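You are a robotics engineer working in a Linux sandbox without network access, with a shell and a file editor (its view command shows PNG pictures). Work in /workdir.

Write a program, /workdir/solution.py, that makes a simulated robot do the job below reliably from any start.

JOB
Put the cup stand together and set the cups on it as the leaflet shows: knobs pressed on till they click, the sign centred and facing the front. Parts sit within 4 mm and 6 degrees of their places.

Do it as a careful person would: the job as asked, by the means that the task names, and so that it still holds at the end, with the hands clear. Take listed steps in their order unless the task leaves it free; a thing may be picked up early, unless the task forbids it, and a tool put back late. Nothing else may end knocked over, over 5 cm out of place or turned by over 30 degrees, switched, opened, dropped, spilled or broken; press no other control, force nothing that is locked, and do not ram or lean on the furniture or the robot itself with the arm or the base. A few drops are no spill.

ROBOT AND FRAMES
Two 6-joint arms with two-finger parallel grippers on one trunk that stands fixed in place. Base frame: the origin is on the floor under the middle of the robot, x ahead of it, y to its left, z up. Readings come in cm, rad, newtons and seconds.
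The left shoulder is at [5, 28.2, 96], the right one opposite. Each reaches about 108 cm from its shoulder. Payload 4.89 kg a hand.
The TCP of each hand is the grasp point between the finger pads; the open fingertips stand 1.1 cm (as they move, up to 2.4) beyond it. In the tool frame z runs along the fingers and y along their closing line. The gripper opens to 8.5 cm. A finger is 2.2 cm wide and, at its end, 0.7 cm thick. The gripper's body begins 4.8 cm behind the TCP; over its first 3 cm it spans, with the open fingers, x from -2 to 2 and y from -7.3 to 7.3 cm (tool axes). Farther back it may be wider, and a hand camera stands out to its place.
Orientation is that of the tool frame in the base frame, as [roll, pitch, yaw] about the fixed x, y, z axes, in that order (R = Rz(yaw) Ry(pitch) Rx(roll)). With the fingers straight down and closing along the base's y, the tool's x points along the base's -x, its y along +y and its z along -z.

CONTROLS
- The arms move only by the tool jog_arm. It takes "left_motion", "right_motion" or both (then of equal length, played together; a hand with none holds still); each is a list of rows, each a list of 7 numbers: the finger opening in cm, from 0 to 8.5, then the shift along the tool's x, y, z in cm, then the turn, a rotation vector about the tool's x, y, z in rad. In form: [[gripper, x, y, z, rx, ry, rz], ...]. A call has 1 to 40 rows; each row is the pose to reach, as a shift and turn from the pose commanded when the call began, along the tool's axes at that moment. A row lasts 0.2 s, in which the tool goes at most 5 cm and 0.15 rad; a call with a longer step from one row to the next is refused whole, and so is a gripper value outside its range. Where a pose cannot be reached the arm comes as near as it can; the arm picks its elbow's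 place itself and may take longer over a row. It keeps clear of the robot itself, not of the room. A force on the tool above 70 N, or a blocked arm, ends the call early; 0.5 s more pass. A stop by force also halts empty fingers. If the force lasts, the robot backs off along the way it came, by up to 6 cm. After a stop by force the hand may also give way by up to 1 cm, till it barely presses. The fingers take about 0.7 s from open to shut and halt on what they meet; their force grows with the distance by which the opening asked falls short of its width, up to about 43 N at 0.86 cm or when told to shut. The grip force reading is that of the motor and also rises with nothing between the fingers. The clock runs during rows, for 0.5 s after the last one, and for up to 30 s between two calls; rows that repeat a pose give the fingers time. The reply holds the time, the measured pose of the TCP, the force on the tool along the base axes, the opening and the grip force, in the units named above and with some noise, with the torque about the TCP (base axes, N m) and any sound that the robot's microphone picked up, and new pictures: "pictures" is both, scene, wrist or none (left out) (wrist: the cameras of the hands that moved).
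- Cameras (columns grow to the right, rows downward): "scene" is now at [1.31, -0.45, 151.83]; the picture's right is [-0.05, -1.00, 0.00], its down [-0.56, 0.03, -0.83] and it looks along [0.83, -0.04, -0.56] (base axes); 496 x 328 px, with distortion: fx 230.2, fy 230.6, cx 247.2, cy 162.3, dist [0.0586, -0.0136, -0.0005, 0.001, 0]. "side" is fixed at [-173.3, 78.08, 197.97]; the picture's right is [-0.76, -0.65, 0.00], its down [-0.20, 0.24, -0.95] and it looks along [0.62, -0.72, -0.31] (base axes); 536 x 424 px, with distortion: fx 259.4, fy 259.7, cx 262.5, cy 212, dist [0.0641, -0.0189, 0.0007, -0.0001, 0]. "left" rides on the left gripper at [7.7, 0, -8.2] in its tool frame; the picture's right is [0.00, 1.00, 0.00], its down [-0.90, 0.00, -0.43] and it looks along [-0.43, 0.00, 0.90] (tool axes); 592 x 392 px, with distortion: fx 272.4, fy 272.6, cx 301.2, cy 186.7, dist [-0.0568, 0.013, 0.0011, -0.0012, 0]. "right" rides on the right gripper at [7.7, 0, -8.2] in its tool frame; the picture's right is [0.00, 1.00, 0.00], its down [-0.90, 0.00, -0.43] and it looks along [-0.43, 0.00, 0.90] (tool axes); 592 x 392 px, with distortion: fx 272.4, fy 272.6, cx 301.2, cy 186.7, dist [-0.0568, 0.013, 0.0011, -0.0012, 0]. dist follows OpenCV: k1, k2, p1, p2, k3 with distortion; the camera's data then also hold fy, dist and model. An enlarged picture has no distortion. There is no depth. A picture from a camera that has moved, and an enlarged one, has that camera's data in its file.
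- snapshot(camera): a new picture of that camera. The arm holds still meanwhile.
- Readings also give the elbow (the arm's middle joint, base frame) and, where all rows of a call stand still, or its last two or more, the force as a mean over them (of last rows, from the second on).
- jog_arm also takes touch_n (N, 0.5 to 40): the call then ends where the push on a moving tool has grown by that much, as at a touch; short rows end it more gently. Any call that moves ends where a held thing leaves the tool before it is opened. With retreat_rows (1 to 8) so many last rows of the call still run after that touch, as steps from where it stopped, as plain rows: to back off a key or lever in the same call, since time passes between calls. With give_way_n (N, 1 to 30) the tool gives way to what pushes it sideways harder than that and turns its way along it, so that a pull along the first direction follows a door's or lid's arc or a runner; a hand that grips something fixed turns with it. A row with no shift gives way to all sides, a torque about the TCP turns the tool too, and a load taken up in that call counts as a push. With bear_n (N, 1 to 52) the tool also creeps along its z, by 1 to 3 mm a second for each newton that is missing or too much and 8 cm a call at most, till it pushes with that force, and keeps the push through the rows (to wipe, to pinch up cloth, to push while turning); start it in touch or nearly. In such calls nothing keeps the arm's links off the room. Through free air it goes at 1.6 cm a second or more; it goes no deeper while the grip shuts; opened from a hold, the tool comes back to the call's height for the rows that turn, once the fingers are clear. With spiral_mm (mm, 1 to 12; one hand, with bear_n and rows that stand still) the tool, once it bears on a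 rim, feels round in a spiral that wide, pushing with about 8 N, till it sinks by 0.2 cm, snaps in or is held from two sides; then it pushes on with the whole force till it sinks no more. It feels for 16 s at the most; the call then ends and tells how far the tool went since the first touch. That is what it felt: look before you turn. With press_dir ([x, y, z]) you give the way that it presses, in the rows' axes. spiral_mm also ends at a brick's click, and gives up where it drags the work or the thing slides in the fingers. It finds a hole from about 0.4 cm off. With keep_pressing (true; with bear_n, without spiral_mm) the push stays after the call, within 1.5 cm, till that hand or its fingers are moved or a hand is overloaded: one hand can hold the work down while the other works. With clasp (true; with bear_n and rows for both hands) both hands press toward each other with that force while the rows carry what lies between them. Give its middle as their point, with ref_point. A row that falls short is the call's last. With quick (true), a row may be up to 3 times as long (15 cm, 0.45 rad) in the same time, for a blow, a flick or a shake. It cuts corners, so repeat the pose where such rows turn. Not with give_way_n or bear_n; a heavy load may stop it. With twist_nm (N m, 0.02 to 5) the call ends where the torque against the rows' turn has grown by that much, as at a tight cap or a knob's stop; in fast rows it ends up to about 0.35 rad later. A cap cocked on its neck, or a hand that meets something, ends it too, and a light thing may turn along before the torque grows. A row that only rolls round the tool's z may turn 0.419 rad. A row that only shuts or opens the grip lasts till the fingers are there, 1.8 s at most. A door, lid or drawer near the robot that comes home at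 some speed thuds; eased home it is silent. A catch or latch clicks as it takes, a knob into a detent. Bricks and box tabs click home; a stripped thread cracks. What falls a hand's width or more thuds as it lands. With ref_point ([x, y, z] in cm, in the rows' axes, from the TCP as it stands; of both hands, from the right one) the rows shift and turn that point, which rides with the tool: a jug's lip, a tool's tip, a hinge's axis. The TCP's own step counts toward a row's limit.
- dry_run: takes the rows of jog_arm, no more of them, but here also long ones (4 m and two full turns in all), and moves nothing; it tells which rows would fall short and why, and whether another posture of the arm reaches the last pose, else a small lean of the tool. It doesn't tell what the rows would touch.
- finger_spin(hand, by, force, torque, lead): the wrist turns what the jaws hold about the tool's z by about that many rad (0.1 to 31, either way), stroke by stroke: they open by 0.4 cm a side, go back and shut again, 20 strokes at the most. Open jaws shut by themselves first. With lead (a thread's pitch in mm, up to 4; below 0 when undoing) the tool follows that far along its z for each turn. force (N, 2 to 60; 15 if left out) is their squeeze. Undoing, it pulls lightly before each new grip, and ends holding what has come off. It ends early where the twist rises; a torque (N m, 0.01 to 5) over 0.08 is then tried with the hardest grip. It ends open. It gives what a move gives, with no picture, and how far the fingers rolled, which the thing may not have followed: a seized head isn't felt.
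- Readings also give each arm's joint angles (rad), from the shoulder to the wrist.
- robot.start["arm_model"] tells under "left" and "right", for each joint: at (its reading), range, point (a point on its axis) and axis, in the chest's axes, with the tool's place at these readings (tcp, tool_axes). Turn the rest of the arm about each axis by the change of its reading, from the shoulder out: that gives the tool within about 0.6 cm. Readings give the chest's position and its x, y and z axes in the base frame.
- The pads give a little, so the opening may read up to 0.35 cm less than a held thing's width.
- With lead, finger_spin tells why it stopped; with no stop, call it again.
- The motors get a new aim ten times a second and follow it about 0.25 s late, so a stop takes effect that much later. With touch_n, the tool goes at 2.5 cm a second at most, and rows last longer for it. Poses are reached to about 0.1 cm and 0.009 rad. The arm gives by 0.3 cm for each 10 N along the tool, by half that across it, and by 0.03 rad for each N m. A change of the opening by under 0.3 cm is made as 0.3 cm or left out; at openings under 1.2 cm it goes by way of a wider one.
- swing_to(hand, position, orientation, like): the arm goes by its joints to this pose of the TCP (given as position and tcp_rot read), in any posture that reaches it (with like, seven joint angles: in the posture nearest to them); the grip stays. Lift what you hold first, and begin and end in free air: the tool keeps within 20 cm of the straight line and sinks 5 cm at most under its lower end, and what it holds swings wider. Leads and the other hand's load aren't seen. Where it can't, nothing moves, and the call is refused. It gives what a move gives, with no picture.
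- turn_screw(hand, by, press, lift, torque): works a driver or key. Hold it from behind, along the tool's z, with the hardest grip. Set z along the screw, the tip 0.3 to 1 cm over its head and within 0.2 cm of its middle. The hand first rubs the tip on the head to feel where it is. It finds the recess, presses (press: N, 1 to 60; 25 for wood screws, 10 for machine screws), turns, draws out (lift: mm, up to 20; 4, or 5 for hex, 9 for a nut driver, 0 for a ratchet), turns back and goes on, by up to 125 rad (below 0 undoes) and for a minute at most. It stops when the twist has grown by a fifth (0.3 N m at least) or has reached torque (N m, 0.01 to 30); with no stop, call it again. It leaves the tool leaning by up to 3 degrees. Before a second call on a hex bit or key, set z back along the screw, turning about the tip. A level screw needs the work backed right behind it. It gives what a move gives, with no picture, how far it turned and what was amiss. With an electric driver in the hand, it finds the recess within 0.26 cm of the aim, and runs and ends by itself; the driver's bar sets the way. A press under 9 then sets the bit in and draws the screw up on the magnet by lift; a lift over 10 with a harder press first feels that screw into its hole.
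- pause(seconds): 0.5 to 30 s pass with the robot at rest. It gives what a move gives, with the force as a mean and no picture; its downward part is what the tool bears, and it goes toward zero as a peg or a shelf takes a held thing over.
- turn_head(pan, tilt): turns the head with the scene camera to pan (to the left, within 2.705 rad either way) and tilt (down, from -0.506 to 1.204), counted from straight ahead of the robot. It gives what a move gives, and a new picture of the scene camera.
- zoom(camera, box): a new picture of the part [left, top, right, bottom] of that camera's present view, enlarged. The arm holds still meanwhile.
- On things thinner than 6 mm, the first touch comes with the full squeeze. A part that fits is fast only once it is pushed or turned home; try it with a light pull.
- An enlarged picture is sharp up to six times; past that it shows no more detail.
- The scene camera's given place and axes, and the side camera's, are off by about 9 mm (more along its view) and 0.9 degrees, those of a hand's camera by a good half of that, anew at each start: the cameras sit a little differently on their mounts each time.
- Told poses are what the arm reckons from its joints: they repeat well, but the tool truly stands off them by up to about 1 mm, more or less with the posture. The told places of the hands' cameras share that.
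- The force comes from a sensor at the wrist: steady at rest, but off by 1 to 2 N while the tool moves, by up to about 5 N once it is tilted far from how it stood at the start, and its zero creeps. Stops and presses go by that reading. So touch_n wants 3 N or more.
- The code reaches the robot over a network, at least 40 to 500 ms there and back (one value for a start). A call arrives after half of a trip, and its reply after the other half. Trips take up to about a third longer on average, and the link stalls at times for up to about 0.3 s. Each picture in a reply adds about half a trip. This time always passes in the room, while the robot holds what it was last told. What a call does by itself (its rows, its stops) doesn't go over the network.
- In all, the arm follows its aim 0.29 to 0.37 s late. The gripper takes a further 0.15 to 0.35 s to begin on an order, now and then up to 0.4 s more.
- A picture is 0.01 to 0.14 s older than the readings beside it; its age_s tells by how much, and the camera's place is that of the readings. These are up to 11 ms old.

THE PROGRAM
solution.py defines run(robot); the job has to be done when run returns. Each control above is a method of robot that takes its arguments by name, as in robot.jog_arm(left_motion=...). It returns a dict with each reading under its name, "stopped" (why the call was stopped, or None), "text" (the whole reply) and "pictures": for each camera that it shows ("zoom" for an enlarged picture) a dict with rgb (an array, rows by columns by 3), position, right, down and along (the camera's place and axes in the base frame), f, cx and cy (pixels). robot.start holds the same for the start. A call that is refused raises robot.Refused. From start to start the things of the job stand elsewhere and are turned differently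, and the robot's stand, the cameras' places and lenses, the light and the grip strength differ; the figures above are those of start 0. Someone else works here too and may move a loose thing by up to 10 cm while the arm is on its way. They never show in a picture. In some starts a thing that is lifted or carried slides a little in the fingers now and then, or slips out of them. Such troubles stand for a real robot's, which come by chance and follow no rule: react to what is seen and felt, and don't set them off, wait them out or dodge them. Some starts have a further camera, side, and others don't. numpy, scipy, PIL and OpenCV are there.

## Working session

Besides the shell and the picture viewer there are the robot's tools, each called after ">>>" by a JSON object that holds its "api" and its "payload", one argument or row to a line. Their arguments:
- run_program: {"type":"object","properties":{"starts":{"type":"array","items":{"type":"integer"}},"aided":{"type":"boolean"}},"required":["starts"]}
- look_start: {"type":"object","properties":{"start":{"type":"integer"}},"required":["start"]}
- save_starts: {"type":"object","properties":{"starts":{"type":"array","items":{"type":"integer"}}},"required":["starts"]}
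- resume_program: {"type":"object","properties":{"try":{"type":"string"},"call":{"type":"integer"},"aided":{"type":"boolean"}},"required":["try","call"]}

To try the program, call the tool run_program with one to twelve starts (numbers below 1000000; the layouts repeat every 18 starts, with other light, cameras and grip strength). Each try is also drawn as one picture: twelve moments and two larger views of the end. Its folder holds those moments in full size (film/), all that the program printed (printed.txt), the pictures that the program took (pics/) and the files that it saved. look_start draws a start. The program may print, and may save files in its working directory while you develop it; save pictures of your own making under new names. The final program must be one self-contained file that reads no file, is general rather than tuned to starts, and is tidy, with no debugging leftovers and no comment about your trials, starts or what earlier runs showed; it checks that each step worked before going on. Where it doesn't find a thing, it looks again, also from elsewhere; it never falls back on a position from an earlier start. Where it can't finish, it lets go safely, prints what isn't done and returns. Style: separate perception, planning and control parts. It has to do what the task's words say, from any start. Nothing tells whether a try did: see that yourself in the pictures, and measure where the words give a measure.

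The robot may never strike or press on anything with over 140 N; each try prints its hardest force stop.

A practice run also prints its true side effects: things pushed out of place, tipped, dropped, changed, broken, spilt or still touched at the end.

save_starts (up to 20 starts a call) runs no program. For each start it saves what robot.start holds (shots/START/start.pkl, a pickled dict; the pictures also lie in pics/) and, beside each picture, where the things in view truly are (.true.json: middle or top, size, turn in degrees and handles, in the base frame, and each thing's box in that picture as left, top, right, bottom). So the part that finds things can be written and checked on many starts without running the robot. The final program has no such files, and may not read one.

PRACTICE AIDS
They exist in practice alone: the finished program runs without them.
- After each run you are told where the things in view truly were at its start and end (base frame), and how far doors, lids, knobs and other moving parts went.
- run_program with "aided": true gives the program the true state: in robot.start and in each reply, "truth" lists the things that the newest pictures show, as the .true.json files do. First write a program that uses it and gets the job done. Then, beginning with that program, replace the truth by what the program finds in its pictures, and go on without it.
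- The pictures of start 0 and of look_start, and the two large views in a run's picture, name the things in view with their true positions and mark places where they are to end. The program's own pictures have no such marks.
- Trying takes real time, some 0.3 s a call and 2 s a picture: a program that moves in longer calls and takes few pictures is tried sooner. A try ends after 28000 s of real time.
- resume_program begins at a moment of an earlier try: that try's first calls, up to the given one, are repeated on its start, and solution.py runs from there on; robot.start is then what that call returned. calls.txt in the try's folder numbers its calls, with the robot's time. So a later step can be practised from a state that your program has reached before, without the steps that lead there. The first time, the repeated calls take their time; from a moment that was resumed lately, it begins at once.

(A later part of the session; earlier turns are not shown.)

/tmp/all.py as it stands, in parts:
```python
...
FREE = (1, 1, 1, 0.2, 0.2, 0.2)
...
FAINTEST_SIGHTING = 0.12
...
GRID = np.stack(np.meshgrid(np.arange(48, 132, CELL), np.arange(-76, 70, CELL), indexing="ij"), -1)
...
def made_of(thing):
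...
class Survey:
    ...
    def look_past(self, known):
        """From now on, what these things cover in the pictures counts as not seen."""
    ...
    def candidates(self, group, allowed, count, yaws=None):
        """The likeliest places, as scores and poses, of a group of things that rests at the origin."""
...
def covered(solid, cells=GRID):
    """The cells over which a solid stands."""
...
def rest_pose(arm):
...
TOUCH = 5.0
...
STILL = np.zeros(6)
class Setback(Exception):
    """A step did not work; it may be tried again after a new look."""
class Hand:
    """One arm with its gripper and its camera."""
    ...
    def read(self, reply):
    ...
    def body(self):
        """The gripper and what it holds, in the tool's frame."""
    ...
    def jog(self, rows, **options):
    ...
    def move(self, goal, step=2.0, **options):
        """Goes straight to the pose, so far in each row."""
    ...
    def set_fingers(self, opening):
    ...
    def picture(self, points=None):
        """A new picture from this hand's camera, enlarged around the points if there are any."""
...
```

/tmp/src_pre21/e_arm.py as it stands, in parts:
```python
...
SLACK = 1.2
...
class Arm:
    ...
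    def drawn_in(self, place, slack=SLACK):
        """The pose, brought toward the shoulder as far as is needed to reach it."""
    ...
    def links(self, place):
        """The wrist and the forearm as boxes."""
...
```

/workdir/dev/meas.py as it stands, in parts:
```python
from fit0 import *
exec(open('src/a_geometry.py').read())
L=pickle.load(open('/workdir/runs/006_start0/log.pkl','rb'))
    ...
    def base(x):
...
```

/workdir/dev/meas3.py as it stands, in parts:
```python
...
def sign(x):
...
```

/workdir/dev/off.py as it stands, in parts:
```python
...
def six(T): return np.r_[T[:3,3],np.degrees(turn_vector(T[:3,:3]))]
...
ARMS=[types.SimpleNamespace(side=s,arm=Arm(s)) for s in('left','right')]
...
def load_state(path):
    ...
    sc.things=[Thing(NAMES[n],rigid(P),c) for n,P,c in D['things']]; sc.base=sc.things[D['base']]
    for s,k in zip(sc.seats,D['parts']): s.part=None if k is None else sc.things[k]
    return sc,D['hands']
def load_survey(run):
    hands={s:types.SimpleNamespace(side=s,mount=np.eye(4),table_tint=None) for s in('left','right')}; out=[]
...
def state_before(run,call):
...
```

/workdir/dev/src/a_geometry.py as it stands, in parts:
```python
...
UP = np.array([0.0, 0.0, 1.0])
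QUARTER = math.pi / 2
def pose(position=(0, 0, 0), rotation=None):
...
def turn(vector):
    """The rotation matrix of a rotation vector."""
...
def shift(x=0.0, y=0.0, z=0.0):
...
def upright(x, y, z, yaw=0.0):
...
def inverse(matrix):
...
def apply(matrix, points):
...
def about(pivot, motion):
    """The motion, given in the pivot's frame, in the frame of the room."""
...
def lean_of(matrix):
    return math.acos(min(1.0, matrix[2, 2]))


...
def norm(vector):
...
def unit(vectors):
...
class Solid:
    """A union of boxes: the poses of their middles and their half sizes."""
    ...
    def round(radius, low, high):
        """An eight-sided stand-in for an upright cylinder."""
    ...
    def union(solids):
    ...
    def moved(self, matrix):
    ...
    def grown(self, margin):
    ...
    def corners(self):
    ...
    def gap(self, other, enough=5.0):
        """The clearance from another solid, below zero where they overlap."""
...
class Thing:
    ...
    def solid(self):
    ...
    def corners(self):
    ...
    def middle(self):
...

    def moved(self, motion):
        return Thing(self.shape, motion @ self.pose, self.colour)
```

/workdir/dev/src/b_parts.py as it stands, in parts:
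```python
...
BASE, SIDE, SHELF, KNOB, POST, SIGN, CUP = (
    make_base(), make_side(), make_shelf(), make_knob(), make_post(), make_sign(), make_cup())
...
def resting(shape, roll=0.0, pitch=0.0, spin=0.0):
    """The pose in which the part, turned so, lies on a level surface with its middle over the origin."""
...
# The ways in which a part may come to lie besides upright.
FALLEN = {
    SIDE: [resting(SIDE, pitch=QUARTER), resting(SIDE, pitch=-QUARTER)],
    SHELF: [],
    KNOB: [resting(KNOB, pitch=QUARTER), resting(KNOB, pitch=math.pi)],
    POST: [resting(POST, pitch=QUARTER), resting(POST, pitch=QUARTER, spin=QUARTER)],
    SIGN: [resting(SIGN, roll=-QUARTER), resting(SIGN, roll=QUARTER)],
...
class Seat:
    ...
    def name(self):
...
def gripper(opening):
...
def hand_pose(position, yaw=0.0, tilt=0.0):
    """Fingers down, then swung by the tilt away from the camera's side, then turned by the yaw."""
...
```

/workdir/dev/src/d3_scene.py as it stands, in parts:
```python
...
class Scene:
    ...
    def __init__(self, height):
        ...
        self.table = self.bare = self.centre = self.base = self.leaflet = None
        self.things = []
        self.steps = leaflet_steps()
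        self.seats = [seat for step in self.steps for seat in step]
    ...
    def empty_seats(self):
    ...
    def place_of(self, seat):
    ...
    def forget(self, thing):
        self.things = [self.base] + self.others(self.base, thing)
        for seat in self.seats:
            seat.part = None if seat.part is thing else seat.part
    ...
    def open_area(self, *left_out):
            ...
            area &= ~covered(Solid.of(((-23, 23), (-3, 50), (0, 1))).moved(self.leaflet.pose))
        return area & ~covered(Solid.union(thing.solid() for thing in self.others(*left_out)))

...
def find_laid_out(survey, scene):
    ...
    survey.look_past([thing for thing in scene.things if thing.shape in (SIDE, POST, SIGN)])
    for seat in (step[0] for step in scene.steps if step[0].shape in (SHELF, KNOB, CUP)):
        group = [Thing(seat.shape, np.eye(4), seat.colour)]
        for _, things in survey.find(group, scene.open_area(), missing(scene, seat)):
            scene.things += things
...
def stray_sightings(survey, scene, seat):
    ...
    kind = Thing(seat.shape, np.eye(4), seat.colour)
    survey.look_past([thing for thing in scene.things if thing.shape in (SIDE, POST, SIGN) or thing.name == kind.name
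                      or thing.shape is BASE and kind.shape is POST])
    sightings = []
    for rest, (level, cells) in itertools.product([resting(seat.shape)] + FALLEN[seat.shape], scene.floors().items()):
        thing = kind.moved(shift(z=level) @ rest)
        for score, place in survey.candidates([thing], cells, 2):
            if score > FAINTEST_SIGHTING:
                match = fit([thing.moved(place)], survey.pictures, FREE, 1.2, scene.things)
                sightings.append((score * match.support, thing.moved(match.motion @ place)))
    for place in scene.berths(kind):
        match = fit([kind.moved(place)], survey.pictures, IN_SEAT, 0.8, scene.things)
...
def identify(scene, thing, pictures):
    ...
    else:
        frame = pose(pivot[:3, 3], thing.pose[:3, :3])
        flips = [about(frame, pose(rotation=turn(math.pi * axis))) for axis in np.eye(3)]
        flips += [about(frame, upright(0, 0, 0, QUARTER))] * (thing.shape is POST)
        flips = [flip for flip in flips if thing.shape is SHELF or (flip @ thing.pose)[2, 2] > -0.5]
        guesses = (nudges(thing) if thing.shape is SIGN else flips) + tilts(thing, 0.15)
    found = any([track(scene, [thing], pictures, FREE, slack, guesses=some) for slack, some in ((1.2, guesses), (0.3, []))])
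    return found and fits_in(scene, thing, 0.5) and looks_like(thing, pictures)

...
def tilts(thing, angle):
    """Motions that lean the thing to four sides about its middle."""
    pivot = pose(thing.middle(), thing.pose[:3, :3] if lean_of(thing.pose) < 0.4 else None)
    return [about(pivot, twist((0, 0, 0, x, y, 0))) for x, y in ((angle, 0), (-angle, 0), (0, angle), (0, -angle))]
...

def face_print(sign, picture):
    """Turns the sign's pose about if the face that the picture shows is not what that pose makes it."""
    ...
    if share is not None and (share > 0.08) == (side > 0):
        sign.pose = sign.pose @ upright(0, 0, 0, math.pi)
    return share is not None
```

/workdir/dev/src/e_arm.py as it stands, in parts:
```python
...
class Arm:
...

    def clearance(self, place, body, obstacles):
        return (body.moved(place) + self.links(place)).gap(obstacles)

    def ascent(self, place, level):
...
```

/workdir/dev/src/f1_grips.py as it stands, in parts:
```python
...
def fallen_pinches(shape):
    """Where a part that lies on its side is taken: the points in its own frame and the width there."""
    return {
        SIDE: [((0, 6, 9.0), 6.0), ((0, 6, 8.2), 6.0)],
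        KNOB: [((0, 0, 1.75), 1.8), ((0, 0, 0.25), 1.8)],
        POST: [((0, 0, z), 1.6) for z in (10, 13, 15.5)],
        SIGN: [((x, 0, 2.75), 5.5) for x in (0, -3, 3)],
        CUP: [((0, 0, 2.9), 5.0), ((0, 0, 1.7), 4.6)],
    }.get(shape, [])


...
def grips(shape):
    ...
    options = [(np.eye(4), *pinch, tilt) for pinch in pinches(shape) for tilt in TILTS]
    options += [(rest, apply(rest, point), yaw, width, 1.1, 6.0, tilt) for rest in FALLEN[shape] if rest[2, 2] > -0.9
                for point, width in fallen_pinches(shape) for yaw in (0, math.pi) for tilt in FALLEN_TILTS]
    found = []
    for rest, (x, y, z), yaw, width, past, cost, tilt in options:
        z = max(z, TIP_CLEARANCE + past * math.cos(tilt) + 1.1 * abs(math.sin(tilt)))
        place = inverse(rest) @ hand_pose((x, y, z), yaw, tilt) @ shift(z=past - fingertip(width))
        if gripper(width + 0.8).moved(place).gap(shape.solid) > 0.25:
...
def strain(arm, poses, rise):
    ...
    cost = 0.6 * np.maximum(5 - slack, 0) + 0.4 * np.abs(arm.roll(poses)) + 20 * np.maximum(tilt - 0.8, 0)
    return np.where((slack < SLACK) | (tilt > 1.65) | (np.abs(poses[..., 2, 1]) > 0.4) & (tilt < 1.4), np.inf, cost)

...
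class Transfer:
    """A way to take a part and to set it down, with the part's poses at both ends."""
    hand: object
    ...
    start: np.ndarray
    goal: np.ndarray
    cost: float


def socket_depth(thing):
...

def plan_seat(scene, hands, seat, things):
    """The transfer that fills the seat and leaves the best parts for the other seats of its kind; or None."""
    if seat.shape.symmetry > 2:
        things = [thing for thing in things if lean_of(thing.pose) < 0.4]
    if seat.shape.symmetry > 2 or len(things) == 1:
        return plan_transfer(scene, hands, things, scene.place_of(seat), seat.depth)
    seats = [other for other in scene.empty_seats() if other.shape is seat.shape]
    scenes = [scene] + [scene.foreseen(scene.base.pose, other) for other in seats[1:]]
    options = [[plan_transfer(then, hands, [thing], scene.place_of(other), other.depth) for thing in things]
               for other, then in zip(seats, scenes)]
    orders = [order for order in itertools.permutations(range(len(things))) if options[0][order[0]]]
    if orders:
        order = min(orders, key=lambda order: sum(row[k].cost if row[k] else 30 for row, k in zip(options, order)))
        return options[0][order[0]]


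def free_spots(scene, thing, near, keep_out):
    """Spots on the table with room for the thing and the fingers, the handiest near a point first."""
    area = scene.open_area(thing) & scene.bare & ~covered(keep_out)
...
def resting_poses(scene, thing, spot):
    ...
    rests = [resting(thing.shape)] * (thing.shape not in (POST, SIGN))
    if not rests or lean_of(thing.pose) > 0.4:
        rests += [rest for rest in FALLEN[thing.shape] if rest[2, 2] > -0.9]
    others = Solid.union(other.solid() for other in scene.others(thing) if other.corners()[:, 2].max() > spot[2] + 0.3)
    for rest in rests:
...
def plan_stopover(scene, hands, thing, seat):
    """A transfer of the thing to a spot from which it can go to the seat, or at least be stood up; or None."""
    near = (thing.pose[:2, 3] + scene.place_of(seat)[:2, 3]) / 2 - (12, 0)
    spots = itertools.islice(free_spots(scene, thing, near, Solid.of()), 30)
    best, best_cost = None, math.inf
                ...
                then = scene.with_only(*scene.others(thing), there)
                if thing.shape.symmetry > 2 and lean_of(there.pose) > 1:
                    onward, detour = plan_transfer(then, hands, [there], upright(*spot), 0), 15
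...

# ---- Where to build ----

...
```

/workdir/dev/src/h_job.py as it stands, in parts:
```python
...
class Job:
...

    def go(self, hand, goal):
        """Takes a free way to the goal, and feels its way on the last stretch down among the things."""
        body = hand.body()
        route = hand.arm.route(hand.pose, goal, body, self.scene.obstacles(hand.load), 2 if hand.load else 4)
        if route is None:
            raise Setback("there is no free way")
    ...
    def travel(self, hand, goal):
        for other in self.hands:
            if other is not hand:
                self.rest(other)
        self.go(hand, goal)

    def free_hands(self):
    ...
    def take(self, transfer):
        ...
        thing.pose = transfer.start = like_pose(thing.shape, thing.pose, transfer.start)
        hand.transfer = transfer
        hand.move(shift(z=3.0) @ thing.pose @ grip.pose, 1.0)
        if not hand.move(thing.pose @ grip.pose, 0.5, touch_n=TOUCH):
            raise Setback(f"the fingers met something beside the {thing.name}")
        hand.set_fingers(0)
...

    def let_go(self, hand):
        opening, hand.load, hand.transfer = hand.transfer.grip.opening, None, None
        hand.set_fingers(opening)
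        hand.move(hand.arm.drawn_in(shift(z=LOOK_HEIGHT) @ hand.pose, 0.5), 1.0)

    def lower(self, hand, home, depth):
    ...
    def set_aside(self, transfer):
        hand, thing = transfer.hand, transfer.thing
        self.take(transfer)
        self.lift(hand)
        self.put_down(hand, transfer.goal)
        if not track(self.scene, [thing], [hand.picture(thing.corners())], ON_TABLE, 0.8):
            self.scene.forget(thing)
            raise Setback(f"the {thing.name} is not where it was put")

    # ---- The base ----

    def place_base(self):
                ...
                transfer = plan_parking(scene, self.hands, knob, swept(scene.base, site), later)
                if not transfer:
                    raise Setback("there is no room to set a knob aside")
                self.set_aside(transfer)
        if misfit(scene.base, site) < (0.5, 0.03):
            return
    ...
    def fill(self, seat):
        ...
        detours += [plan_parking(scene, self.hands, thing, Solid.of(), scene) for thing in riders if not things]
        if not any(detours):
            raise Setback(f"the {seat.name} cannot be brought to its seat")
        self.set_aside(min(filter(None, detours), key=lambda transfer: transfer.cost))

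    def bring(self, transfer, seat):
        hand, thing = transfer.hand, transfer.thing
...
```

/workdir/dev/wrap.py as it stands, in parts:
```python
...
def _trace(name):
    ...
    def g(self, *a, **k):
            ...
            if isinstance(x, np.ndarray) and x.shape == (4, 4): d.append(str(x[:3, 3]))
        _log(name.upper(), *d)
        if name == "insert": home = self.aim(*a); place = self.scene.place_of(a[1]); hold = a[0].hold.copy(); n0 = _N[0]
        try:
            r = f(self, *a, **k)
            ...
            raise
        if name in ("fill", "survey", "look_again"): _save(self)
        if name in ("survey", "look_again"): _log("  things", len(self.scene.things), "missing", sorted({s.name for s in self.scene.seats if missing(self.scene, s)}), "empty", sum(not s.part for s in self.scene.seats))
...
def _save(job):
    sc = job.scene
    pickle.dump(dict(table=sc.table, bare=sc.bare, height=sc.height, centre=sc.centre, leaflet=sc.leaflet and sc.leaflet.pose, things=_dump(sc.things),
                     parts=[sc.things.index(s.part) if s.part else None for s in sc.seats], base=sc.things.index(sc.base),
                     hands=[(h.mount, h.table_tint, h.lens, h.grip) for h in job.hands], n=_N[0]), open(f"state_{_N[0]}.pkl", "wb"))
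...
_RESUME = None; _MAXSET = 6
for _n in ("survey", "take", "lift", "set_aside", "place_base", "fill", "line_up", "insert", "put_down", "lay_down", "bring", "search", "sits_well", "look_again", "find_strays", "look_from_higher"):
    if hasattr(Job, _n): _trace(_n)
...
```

View /tmp/s.png

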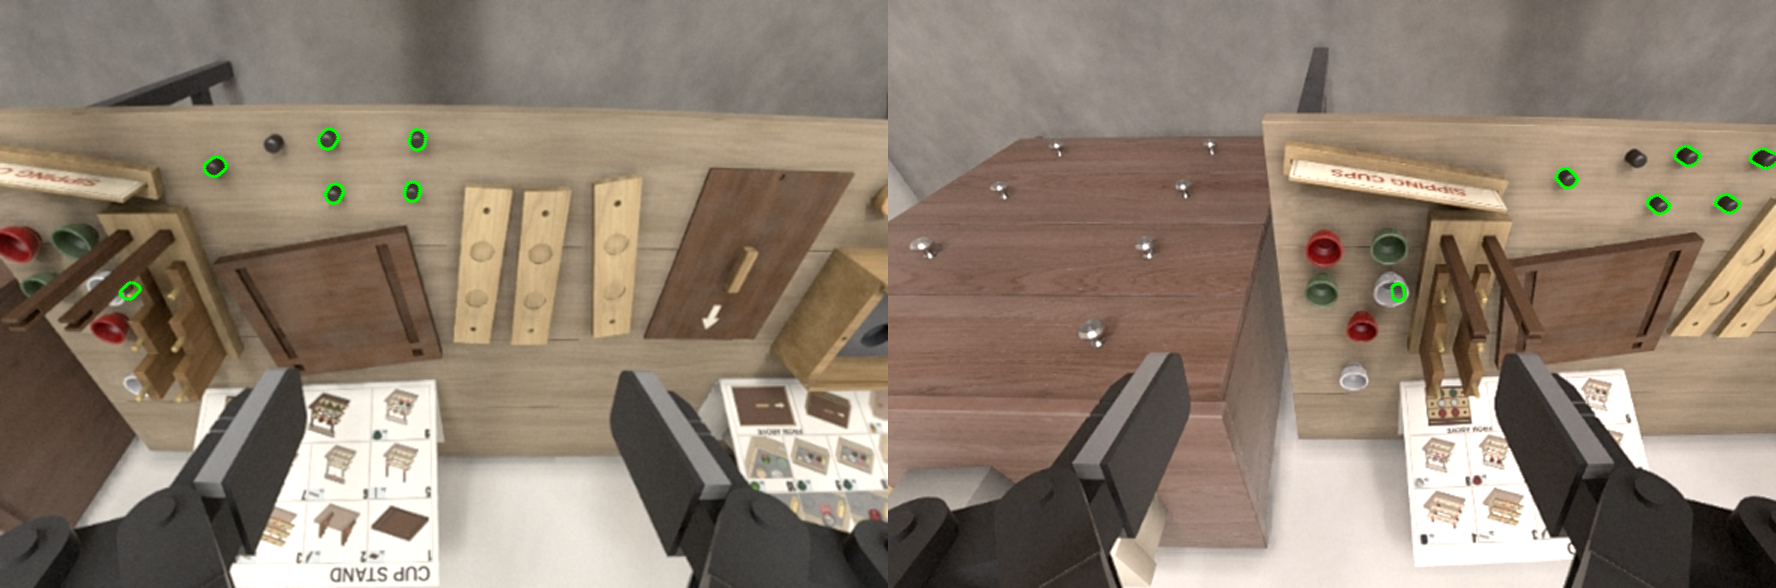

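```bash
cd /workdir/dev; rm -rf /tmp/src_pre22; cp -r src /tmp/src_pre22; cp wrap.py /tmp/wrap_pre22.py; python - <<'E'
exec(open('sub.py').read())
sub('src/b_parts.py' if 'FALLEN = {' in open('src/b_parts.py').read() else 'src/a_geometry.py',
    ("    SHELF: [],\n","    SHELF: [resting(SHELF, pitch=math.pi)],\n"))
sub('src/d3_scene.py',
 ("        self.things = []\n","        self.things, self.last_seen = [], {}\n"),
 ("""        self.things = [self.base] + self.others(self.base, thing)
""","""        self.things, self.last_seen[thing.name] = [self.base] + self.others(self.base, thing), thing.pose
"""),
 ("return area & ~covered(Solid.union(thing.solid() for thing in self.others(*left_out)))",
  "return area & ~covered(Solid.union(thing.solid() for thing in self.others(*left_out)).grown(0.6))"),
 ("""    for seat in (step[0] for step in scene.steps if step[0].shape in (SHELF, KNOB, CUP)):
        group = [Thing(seat.shape, np.eye(4), seat.colour)]
""","""    for seat in (step[0] for shape in (SHELF, CUP, KNOB) for step in scene.steps if step[0].shape is shape):
        group = [Thing(seat.shape, np.eye(4), seat.colour)]
"""),
 ("""    survey.look_past([thing for thing in scene.things if thing.shape in (SIDE, POST, SIGN) or thing.name == kind.name
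                      or thing.shape is BASE and kind.shape is POST])
    sightings = []
    for rest, (level, cells) in itertools.product([resting(seat.shape)] + FALLEN[seat.shape], scene.floors().items()):
        thing = kind.moved(shift(z=level) @ rest)
        for score, place in survey.candidates([thing], cells, 2):
            if score > FAINTEST_SIGHTING:
                match = fit([thing.moved(place)], survey.pictures, FREE, 1.2, scene.things)
                sightings.append((score * match.support, thing.moved(match.motion @ place)))
""","""    origin = scene.last_seen.get(kind.name, scene.base.pose)
    near = np.linalg.norm(GRID - origin[:2, 3], axis=2) < (24 if kind.name in scene.last_seen else 45)
    sightings = []
    for level, cells in scene.floors().items():
        survey.look_past([thing for thing in scene.things if set(made_of(thing)) & set(made_of(kind))
                          or thing.corners()[:, 2].max() > scene.height + level + 3])
        for rest, area in itertools.product([resting(seat.shape)] + FALLEN[seat.shape], (near, ~near)):
            thing = kind.moved(shift(z=level) @ rest)
            for score, place in survey.candidates([thing], cells & area, 2):
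                if score > FAINTEST_SIGHTING:
                    match = fit([thing.moved(place)], survey.pictures, FREE, 1.2, scene.things)
                    sightings.append((score * match.support * (1 if area is near else 0.4), thing.moved(match.motion @ place)))
"""),
 ("""        sign.pose = sign.pose @ upright(0, 0, 0, math.pi)
""","""        sign.pose = sign.pose @ half_turn(SIGN, 2 if lean_of(sign.pose) < 0.8 else 0)
"""),
 ("""        frame = pose(pivot[:3, 3], thing.pose[:3, :3])
        flips = [about(frame, pose(rotation=turn(math.pi * axis))) for axis in np.eye(3)]
        flips += [about(frame, upright(0, 0, 0, QUARTER))] * (thing.shape is POST)
        flips = [flip for flip in flips if thing.shape is SHELF or (flip @ thing.pose)[2, 2] > -0.5]
        guesses = (nudges(thing) if thing.shape is SIGN else flips) + tilts(thing, 0.15)
    found = any([track(scene, [thing], pictures, FREE, slack, guesses=some) for slack, some in ((1.2, guesses), (0.3, []))])
""","""        flips = [half_turn(thing.shape, axis) for axis in range(3)]
        if thing.shape is POST:
            flips += [flip @ upright(0, 0, 0, QUARTER) for flip in flips[1:]]
        flips = [about(thing.pose, flip) for flip in flips if thing.shape is SHELF or (thing.pose @ flip)[2, 2] > -0.5]
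        guesses = (nudges(thing) if thing.shape is SIGN else flips) + tilts(thing, 0.15)
    found = any([track(scene, [thing], pictures, FREE, slack, guesses=some) for slack, some in ((1.2, guesses), (0.3, []))])
    if thing.shape is SIGN and lean_of(thing.pose) > 0.8 and scene.last_seen.get(thing.name, thing.pose)[:, 0] @ thing.pose[:, 0] < 0:
        thing.pose = thing.pose @ half_turn(SIGN, 1)
"""),
 ("def face_print(sign, picture):",'''def half_turn(shape, axis):
    """Half a turn about one of the part's own axes through its middle."""
    return about(shift(*Thing(shape, np.eye(4)).middle()), pose(rotation=turn(math.pi * np.eye(3)[axis])))


def face_print(sign, picture):'''),
)
sub('src/f1_grips.py',
 ("""        KNOB: [((0, 0, 1.75), 1.8), ((0, 0, 0.25), 1.8)],
        POST: [((0, 0, z), 1.6) for z in (10, 13, 15.5)],
        SIGN: [((x, 0, 2.75), 5.5) for x in (0, -3, 3)],
        CUP: [((0, 0, 2.9), 5.0), ((0, 0, 1.7), 4.6)],
    }.get(shape, [])
""","""        SHELF: [((x, 0, 1.2), 5.6) for x in (0, -4.5, 4.5, -8, 8, -11, 11)],
        KNOB: [((0, 0, 1.75), 1.8), ((0, 0, 0.25), 1.8)],
        POST: [((0, 0, z), 1.6) for z in (10, 7, 13, 4, 15.5, 1.5, 17.5)],
        SIGN: [((x, 0, 2.75), 5.5) for x in (0, -3, 3, -6, 6, -9, 9)],
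        CUP: [((0, 0, 2.9), 5.0), ((0, 0, 1.7), 4.6)],
    }[shape]


def lying(shape):
    \"\"\"The ways of lying in which the part has grips of its own.\"\"\"
    return [rest for rest in FALLEN[shape] if shape is SHELF or rest[2, 2] > -0.9]
"""),
 ("Where a part that lies on its side is taken","Where a part that has fallen over is taken"),
 ("""    options += [(rest, apply(rest, point), yaw, width, 1.1, 6.0, tilt) for rest in FALLEN[shape] if rest[2, 2] > -0.9
                for point, width in fallen_pinches(shape) for yaw in (0, math.pi) for tilt in FALLEN_TILTS]
    found = []
""","""    options += [(rest, apply(rest, point), yaw, width, 1.1, 6 + 0.2 * norm(apply(rest, point)[:2]), tilt) for rest in lying(shape)
                for point, width in fallen_pinches(shape) for yaw in (0, math.pi) for tilt in FALLEN_TILTS]
    found = []
"""),
 ("""        z = max(z, TIP_CLEARANCE + past * math.cos(tilt) + 1.1 * abs(math.sin(tilt)))
""","""        clearance = min(TIP_CLEARANCE, 0.3 * apply(rest, shape.corners)[:, 2].max())
        z = max(z, clearance + past * math.cos(tilt) + 1.1 * abs(math.sin(tilt)))
"""),
 ("    return np.where((slack < SLACK) | (tilt > 1.65) | (np.abs(poses[..., 2, 1]) > 0.4) & (tilt < 1.4), np.inf, cost)",
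  "    return np.where((slack < SLACK) | (tilt > 1.3), np.inf, cost)"),
 ('''    """A way to take a part and to set it down, with the part's poses at both ends."""''',
  '''    """A way to take a part and to set it down or to pass it onward, with the part's poses at both ends."""'''),
 ("""    goal: np.ndarray
    cost: float
""","""    goal: np.ndarray
    cost: float
    onward: "Transfer" = None
"""),
 ("        rests += [rest for rest in FALLEN[thing.shape] if rest[2, 2] > -0.9]\n","        rests += lying(thing.shape)\n"),
 ("# ---- Where to build ----",'''def meeting_place(scene, giving, onward):
    """A pose in the air at which both hands can hold the part, each coming aslant from its own side; or None."""
    a, b = giving.grip.pose, onward.grip.pose
    across, down = unit(a[:3, 2] - b[:3, 2]), unit(a[:3, 2] + b[:3, 2])
    frame = pose((a[:3, 3] + b[:3, 3]) / 2, np.array([np.cross(across, down), across, down]).T)
    facing = hand_pose((0, 0, 0), math.pi * (giving.hand.arm.outward > 0)) @ inverse(frame)
    places = np.array([pose((x, y, scene.height + z), turn((0, -lean, 0))) @ facing for x, y, z, lean
                       in itertools.product((72, 78), range(-20, 21, 10), range(14, 42, 4), (0, 0.3, 0.6))])
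    costs = 0.2 * places[:, 2, 3] + sum(strain(way.hand.arm, places @ way.grip.pose, 3.0) for way in (giving, onward))
    obstacles = scene.obstacles(giving.thing)
    for k in np.argsort(costs)[:np.isfinite(costs).sum()]:
        giver, taker = (way.hand.arm.solid(places[k] @ way.grip.pose, gripper(way.grip.opening)) for way in (giving, onward))
        if giver.gap(taker) > 2 and (giver + taker + giving.thing.shape.solid.moved(places[k])).gap(obstacles) > 4:
            return places[k]


def plan_handover(scene, hands, thing, seat):
    """A transfer in which one hand passes the thing to the other, which can bring it to the seat; or None."""
    def ways(hand, place, rise):
        found = [(grip, *best_spin(hand.arm, place, thing.shape, grip, obstacles, rise)) for grip in grips(thing.shape)]
        return [Transfer(hand, thing, grip, place, place, grip.cost + cost) for grip, place, cost in found if cost < math.inf]

    obstacles, pairs = scene.obstacles(thing), []
    for giver, taker in itertools.permutations(hands):
        pairs += itertools.product(ways(giver, thing.pose, lift_out(thing)), ways(taker, scene.place_of(seat), seat.depth + HOVER))
    for giving, onward in sorted(pairs, key=lambda pair: pair[0].cost + pair[1].cost):
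        a, b = giving.grip, onward.grip
        if -0.25 < a.pose[:3, 2] @ b.pose[:3, 2] < 0.6 and gripper(a.opening).moved(a.pose).gap(gripper(b.opening).moved(b.pose)) > 2:
            place = meeting_place(scene, giving, onward)
            if place is not None:
                return Transfer(giving.hand, thing, a, giving.start, place, giving.cost + onward.cost, onward)


# ---- Where to build ----'''),
)
sub('src/e_arm.py',
 ("""    def clearance(self, place, body, obstacles):
        return (body.moved(place) + self.links(place)).gap(obstacles)
""","""    def solid(self, place, body):
        return body.moved(place) + self.links(place)

    def clearance(self, place, body, obstacles):
        return self.solid(place, body).gap(obstacles)
"""))
sub('src/h_job.py',
 ("""        body = hand.body()
        route = hand.arm.route(hand.pose, goal, body, self.scene.obstacles(hand.load), 2 if hand.load else 4)
""","""        body, other = hand.body(), self.other(hand)
        obstacles = self.scene.obstacles(hand.load) + other.arm.solid(other.pose, other.body())
        route = hand.arm.route(hand.pose, goal, body, obstacles, 2 if hand.load else 4)
"""),
 ("""    def go(self, hand, goal):""","""    def other(self, hand):
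        return self.hands[hand is self.hands[0]]

    def go(self, hand, goal):"""),
 ("""        for other in self.hands:
            if other is not hand:
                self.rest(other)
        self.go(hand, goal)
""","""        self.rest(self.other(hand))
        self.go(hand, goal)
"""),
 ("""        hand.transfer = transfer
        hand.move(shift(z=3.0) @ thing.pose @ grip.pose, 1.0)
        if not hand.move(thing.pose @ grip.pose, 0.5, touch_n=TOUCH):
""","""        self.grasp(transfer, shift(z=3.0) @ thing.pose @ grip.pose)

    def grasp(self, transfer, approach):
        hand, thing, grip = transfer.hand, transfer.thing, transfer.grip
        hand.transfer = transfer
        hand.move(approach, 1.0)
        if not hand.move(thing.pose @ grip.pose, 0.5, touch_n=TOUCH):
"""),
 ("""    def let_go(self, hand):
        opening, hand.load, hand.transfer = hand.transfer.grip.opening, None, None
        hand.set_fingers(opening)
        hand.move(hand.arm.drawn_in(shift(z=LOOK_HEIGHT) @ hand.pose, 0.5), 1.0)
""","""    def let_go(self, hand, way=UP):
        opening, hand.load, hand.transfer = hand.transfer.grip.opening, None, None
        hand.set_fingers(opening)
        hand.move(hand.arm.drawn_in(shift(*LOOK_HEIGHT * way) @ hand.pose, 0.5), 1.0)

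    def hand_over(self, transfer):
        \"\"\"Passes the load to the other hand.\"\"\"
        giver, thing, taker, grip = transfer.hand, transfer.thing, transfer.onward.hand, transfer.onward.grip
        self.travel(giver, transfer.goal @ transfer.grip.pose)
        taker.grip = grip.opening
        self.go(taker, thing.pose @ grip.pose @ shift(z=-7.0))
        self.check_hold(giver, [hand.picture(thing.corners()) for hand in self.hands])
        try:
            self.grasp(transfer.onward, thing.pose @ grip.pose @ shift(z=-5.0))
        finally:
            leaver = giver if taker.load else taker
            self.let_go(leaver, -leaver.pose[:3, 2])
"""),
 ("""                if not transfer:
                    raise Setback("there is no room to set a knob aside")
""","""                if not transfer:
                    scene.forget(knob)
                    raise Setback("a knob cannot be set aside")
"""),
 ("""        if not any(detours):
            raise Setback(f"the {seat.name} cannot be brought to its seat")
        self.set_aside(min(filter(None, detours), key=lambda transfer: transfer.cost))
""","""        if any(detours):
            return self.set_aside(min(filter(None, detours), key=lambda transfer: transfer.cost))
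        for thing in things:
            transfer = plan_handover(scene, self.hands, thing, seat)
            if transfer:
                return self.bring(transfer, seat)
        for thing in things or riders:
            scene.forget(thing)
        raise Setback(f"the {seat.name} cannot be brought to its seat")
"""),
 ("""        hand, thing = transfer.hand, transfer.thing
        self.take(transfer)
        self.lift(hand)
        above = shift(z=seat.depth + HOVER) @ transfer.goal
""","""        self.take(transfer)
        self.lift(transfer.hand)
        if transfer.onward:
            self.hand_over(transfer)
            transfer = transfer.onward
        hand, thing = transfer.hand, transfer.thing
        above = shift(z=seat.depth + HOVER) @ transfer.goal
"""),
)
sub('wrap.py',('"look_from_higher"):','"look_from_higher", "hand_over"):'),
 ("things=_dump(sc.things),\n","things=_dump(sc.things), last_seen=sc.last_seen,\n"),
 ('if name in ("fill", "survey", "look_again"): _save(self)','if name in ("fill", "survey", "look_again"): _save(self)'),
 ("        _log(name.upper(), *d)\n","        _log(name.upper(), *d)\n        if name == \"search\" and self.scene.last_seen: _save(self)\n"))
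sub('off.py',("    for s,k in zip(sc.seats,D['parts']): s.part=None if k is None else sc.things[k]\n","    for s,k in zip(sc.seats,D['parts']): s.part=None if k is None else sc.things[k]\n    sc.last_seen=D.get('last_seen',{})\n"))
E
cat > /tmp/ho.py <<'E'
exec(open('/workdir/dev/off.py').read())
def tl(P): return round(math.acos(-P[2,2]),2)
def describe(sc,th,seat):
    t0=time.time(); t=plan_seat(sc,ARMS,seat,[th]); kind='SEAT'
    if not t: t=plan_stopover(sc,ARMS,th,seat); kind='stop'
    t1=time.time()
    if not t: t=plan_handover(sc,ARMS,th,seat); kind='HAND'
    if not t: return None,f'NONE take {taking_cost(sc,ARMS,th,th.pose):.0f} {t1-t0:.0f}+{time.time()-t1:.0f}s'
    shape=th.shape; body=gripper(t.grip.width)+shape.solid.moved(inverse(t.grip.pose)); d=seat.depth+HOVER if kind=='SEAT' else HOVER if kind=='stop' else 0
    r=t.hand.arm.route(shift(z=lift_out(th))@t.start@t.grip.pose,shift(z=d)@t.goal@t.grip.pose,body,sc.obstacles(th),2)
    s=f"{kind} {t.hand.side[0]} c{t.cost:.0f} g{t.grip.pose[:3,3].round()} {tl(t.start@t.grip.pose)}>{tl(t.goal@t.grip.pose)} {len(r) if r else 'NOROUTE'}"
    if t.onward:
        o=t.onward; A=t.hand.arm.solid(t.goal@t.grip.pose,body)
        r=o.hand.arm.route(rest_pose(o.hand.arm),t.goal@o.grip.pose@shift(z=-7),gripper(o.grip.opening),sc.obstacles(th)+A,4)
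        bodyB=gripper(o.grip.width)+shape.solid.moved(inverse(o.grip.pose))
        r2=t.hand.arm.route(t.goal@t.grip.pose@shift(z=-4.5),rest_pose(t.hand.arm),gripper(t.grip.opening),sc.obstacles(th)+o.hand.arm.solid(t.goal@o.grip.pose,bodyB),4)
        r3=o.hand.arm.route(t.goal@o.grip.pose,shift(z=seat.depth+HOVER)@o.goal@o.grip.pose,bodyB,sc.obstacles(th),2)
        s+=f" at {(t.goal@t.grip.pose)[:3,3].round()} g{o.grip.pose[:3,3].round()} {tl(t.goal@o.grip.pose)}>{tl(o.goal@o.grip.pose)} {[len(x) if x else 'NOROUTE' for x in (r,r2,r3)]}"
    return t,s+f' {t1-t0:.0f}+{time.time()-t1:.0f}s'
if __name__=='__main__' and len(sys.argv)==1:
    sc,_=state_before('021_start130',303); seat=sc.empty_seats()[0]; th=sc.loose(seat)[0]; print(six(th.pose),len(grips(SHELF)),len(grips(POST)),len(grips(SIGN))); print(describe(sc,th,seat)[1])
    sc,_=state_before('021_start143',400); seat=sc.empty_seats()[0]
    for flip in (0,math.pi):
        th=Thing(POST,upright(93.7,-17.2,sc.height,math.radians(8)+flip)@FALLEN[POST][0]); sc.things.append(th); print(describe(sc,th,seat)[1]); sc.things.pop()
E
python /tmp/ho.py
```

```text
[ 83.69  20.07  74.3  178.34 -14.6   -0.28] 270 262 304
HAND l c18 g[-4.  0. -1.] 0.6>0.9 42 at [78. 22. 88.] g[ 3. -0.  2.] 0.9>0.75 [33, 24, 66] 345+2s
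stop r c13 g[-2.  0. 15.] 0.3>0.3 66 17+0s
stop r c14 g[-2. -0.  4.] 0.3>0.3 55 10+0s
```

```bash
cd /workdir/dev; python - <<'E'
exec(open('sub.py').read())
s=open('src/f1_grips.py').read()
i=s.index('def meeting_place'); j=s.index('# ---- Where to build ----'); block=s[i:j]; s=s[:i]+s[j:]
k=s.index('def plan_seat'); s=s[:k]+block+s[k:]
open('src/f1_grips.py','w').write(s)
between('src/f1_grips.py','def plan_seat','def free_spots','''def plan_seat(scene, hands, seat, things):
    """The transfer that fills the seat and leaves the best parts for the other seats of its kind; or None."""
    def plan(then, thing, seat):
        transfer = plan_transfer(then, hands, [thing], scene.place_of(seat), seat.depth)
        return transfer or (plan_handover(then, hands, thing, seat) if thing.is_fallen() else None)

    if seat.shape.symmetry > 2:
        return plan_transfer(scene, hands, [thing for thing in things if not thing.is_fallen()], scene.place_of(seat), seat.depth)
    seats = [other for other in scene.empty_seats() if other.shape is seat.shape][:len(things)]
    scenes = [scene] + [scene.foreseen(scene.base.pose, other) for other in seats[1:]]
    options = [[plan(then, thing, other) for thing in things] for other, then in zip(seats, scenes)]
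    orders = [order for order in itertools.permutations(range(len(things))) if options[0][order[0]]]
    if orders:
        order = min(orders, key=lambda order: sum(row[k].cost if row[k] else 30 for row, k in zip(options, order)))
        return options[0][order[0]]


''')
sub('src/f1_grips.py',("    if not rests or lean_of(thing.pose) > 0.4:\n","    if not rests or thing.is_fallen():\n"),
 ("""    near = (thing.pose[:2, 3] + scene.place_of(seat)[:2, 3]) / 2 - (12, 0)
""","""    if taking_cost(scene, hands, thing, thing.pose) == math.inf:
        return None
    near = (thing.pose[:2, 3] + scene.place_of(seat)[:2, 3]) / 2 - (12, 0)
"""),("if thing.shape.symmetry > 2 and lean_of(there.pose) > 1:","if thing.shape.symmetry > 2 and there.is_fallen():"))
f='src/a_geometry.py'
sub(f,("""    def moved(self, motion):
        return Thing(""","""    def is_fallen(self):
        return lean_of(self.pose) > 0.4

    def moved(self, motion):
        return Thing("""),("return math.acos(min(1.0, matrix[2, 2]))","return math.acos(np.clip(matrix[2, 2], -1, 1))"))
sub('src/d3_scene.py',("half_turn(SIGN, 2 if lean_of(sign.pose) < 0.8 else 0)","half_turn(SIGN, 0 if sign.is_fallen() else 2)"),
 ("thing.shape is SIGN and lean_of(thing.pose) > 0.8 and","thing.shape is SIGN and thing.is_fallen() and"),
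 ("thing.pose[:3, :3] if lean_of(thing.pose) < 0.4 else None","None if thing.is_fallen() else thing.pose[:3, :3]"))
between('src/h_job.py',"        if any(detours):","    def bring",'''        if not any(detours):
            for thing in things or riders:
                scene.forget(thing)
            raise Setback(f"the {seat.name} cannot be brought to its seat")
        self.set_aside(min(filter(None, detours), key=lambda transfer: transfer.cost))

''')
E
cat > drop.py <<'E'

# ---- practice only: let parts go on the way, to rehearse the recovery; knobs and cups are left out ----
_MAXSET = 12
_rng = np.random.default_rng(); _DROPS = []
_empty = Scene.empty_seats
Scene.empty_seats = lambda self: [s for s in _empty(self) if s.shape in _WANT]
_KINDS = [[SIDE, SHELF], [POST, SIGN], [POST, SIGN]]
_pick = _KINDS[_rng.integers(len(_KINDS))]
_WANT = (SIDE, SHELF, POST, SIGN) if POST in _pick else (SIDE, SHELF)
_DROPS = {SIDE: [_rng.integers(2)], SHELF: [_rng.integers(2), 2 + _rng.integers(2)], POST: [_rng.integers(2)], SIGN: [0]}
_count = collections.Counter(); _armed = [None]
_bring = Job.bring
def _br(self, transfer, seat):
    sh = transfer.thing.shape
    _armed[0] = transfer.thing if sh in _pick and _count[sh] in _DROPS[sh] else None; _count[sh] += 1
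    return _bring(self, transfer, seat)
Job.bring = _br
_follow = Hand.follow
def _fo(self, poses, **o):
    poses = list(poses)
    if self.load and self.load is _armed[0] and len(poses) > 8:
        _armed[0] = None; k = int(len(poses) * _rng.uniform(.1, .95)) + 1
        _follow(self, poses[:k], **o); _log("DROP", self.load.name, _six(self.load.pose)); _SET.append(f"#{_N[0]} retry DROP {self.load.name}")
        self.set_fingers(self.opening + .6); self.jog([STILL] * 3); self.set_fingers(0); self.stopped = "dropped"
        return False
    return _follow(self, poses, **o)
Hand.follow = _fo
E
./mk.sh dev/drop.py; python /tmp/ho.py
```

```text
2515 solution.py
[ 83.69  20.07  74.3  178.34 -14.6   -0.28] 270 262 304
SEAT l c18 g[-4.  0. -1.] 0.6>0.9 43 at [78. 22. 88.] g[ 3. -0.  2.] 0.9>0.75 [33, 24, 66] 3+0s
stop r c15 g[-2.  0. 15.] 0.3>0.3 55 22+0s
SEAT r c19 g[-2. -0.  4.] 0.3>0.72 75 at [70. 16. 86.] g[ 0.  0. 18.] 0.72>0.6 [31, 36, 125] 1+3s
```

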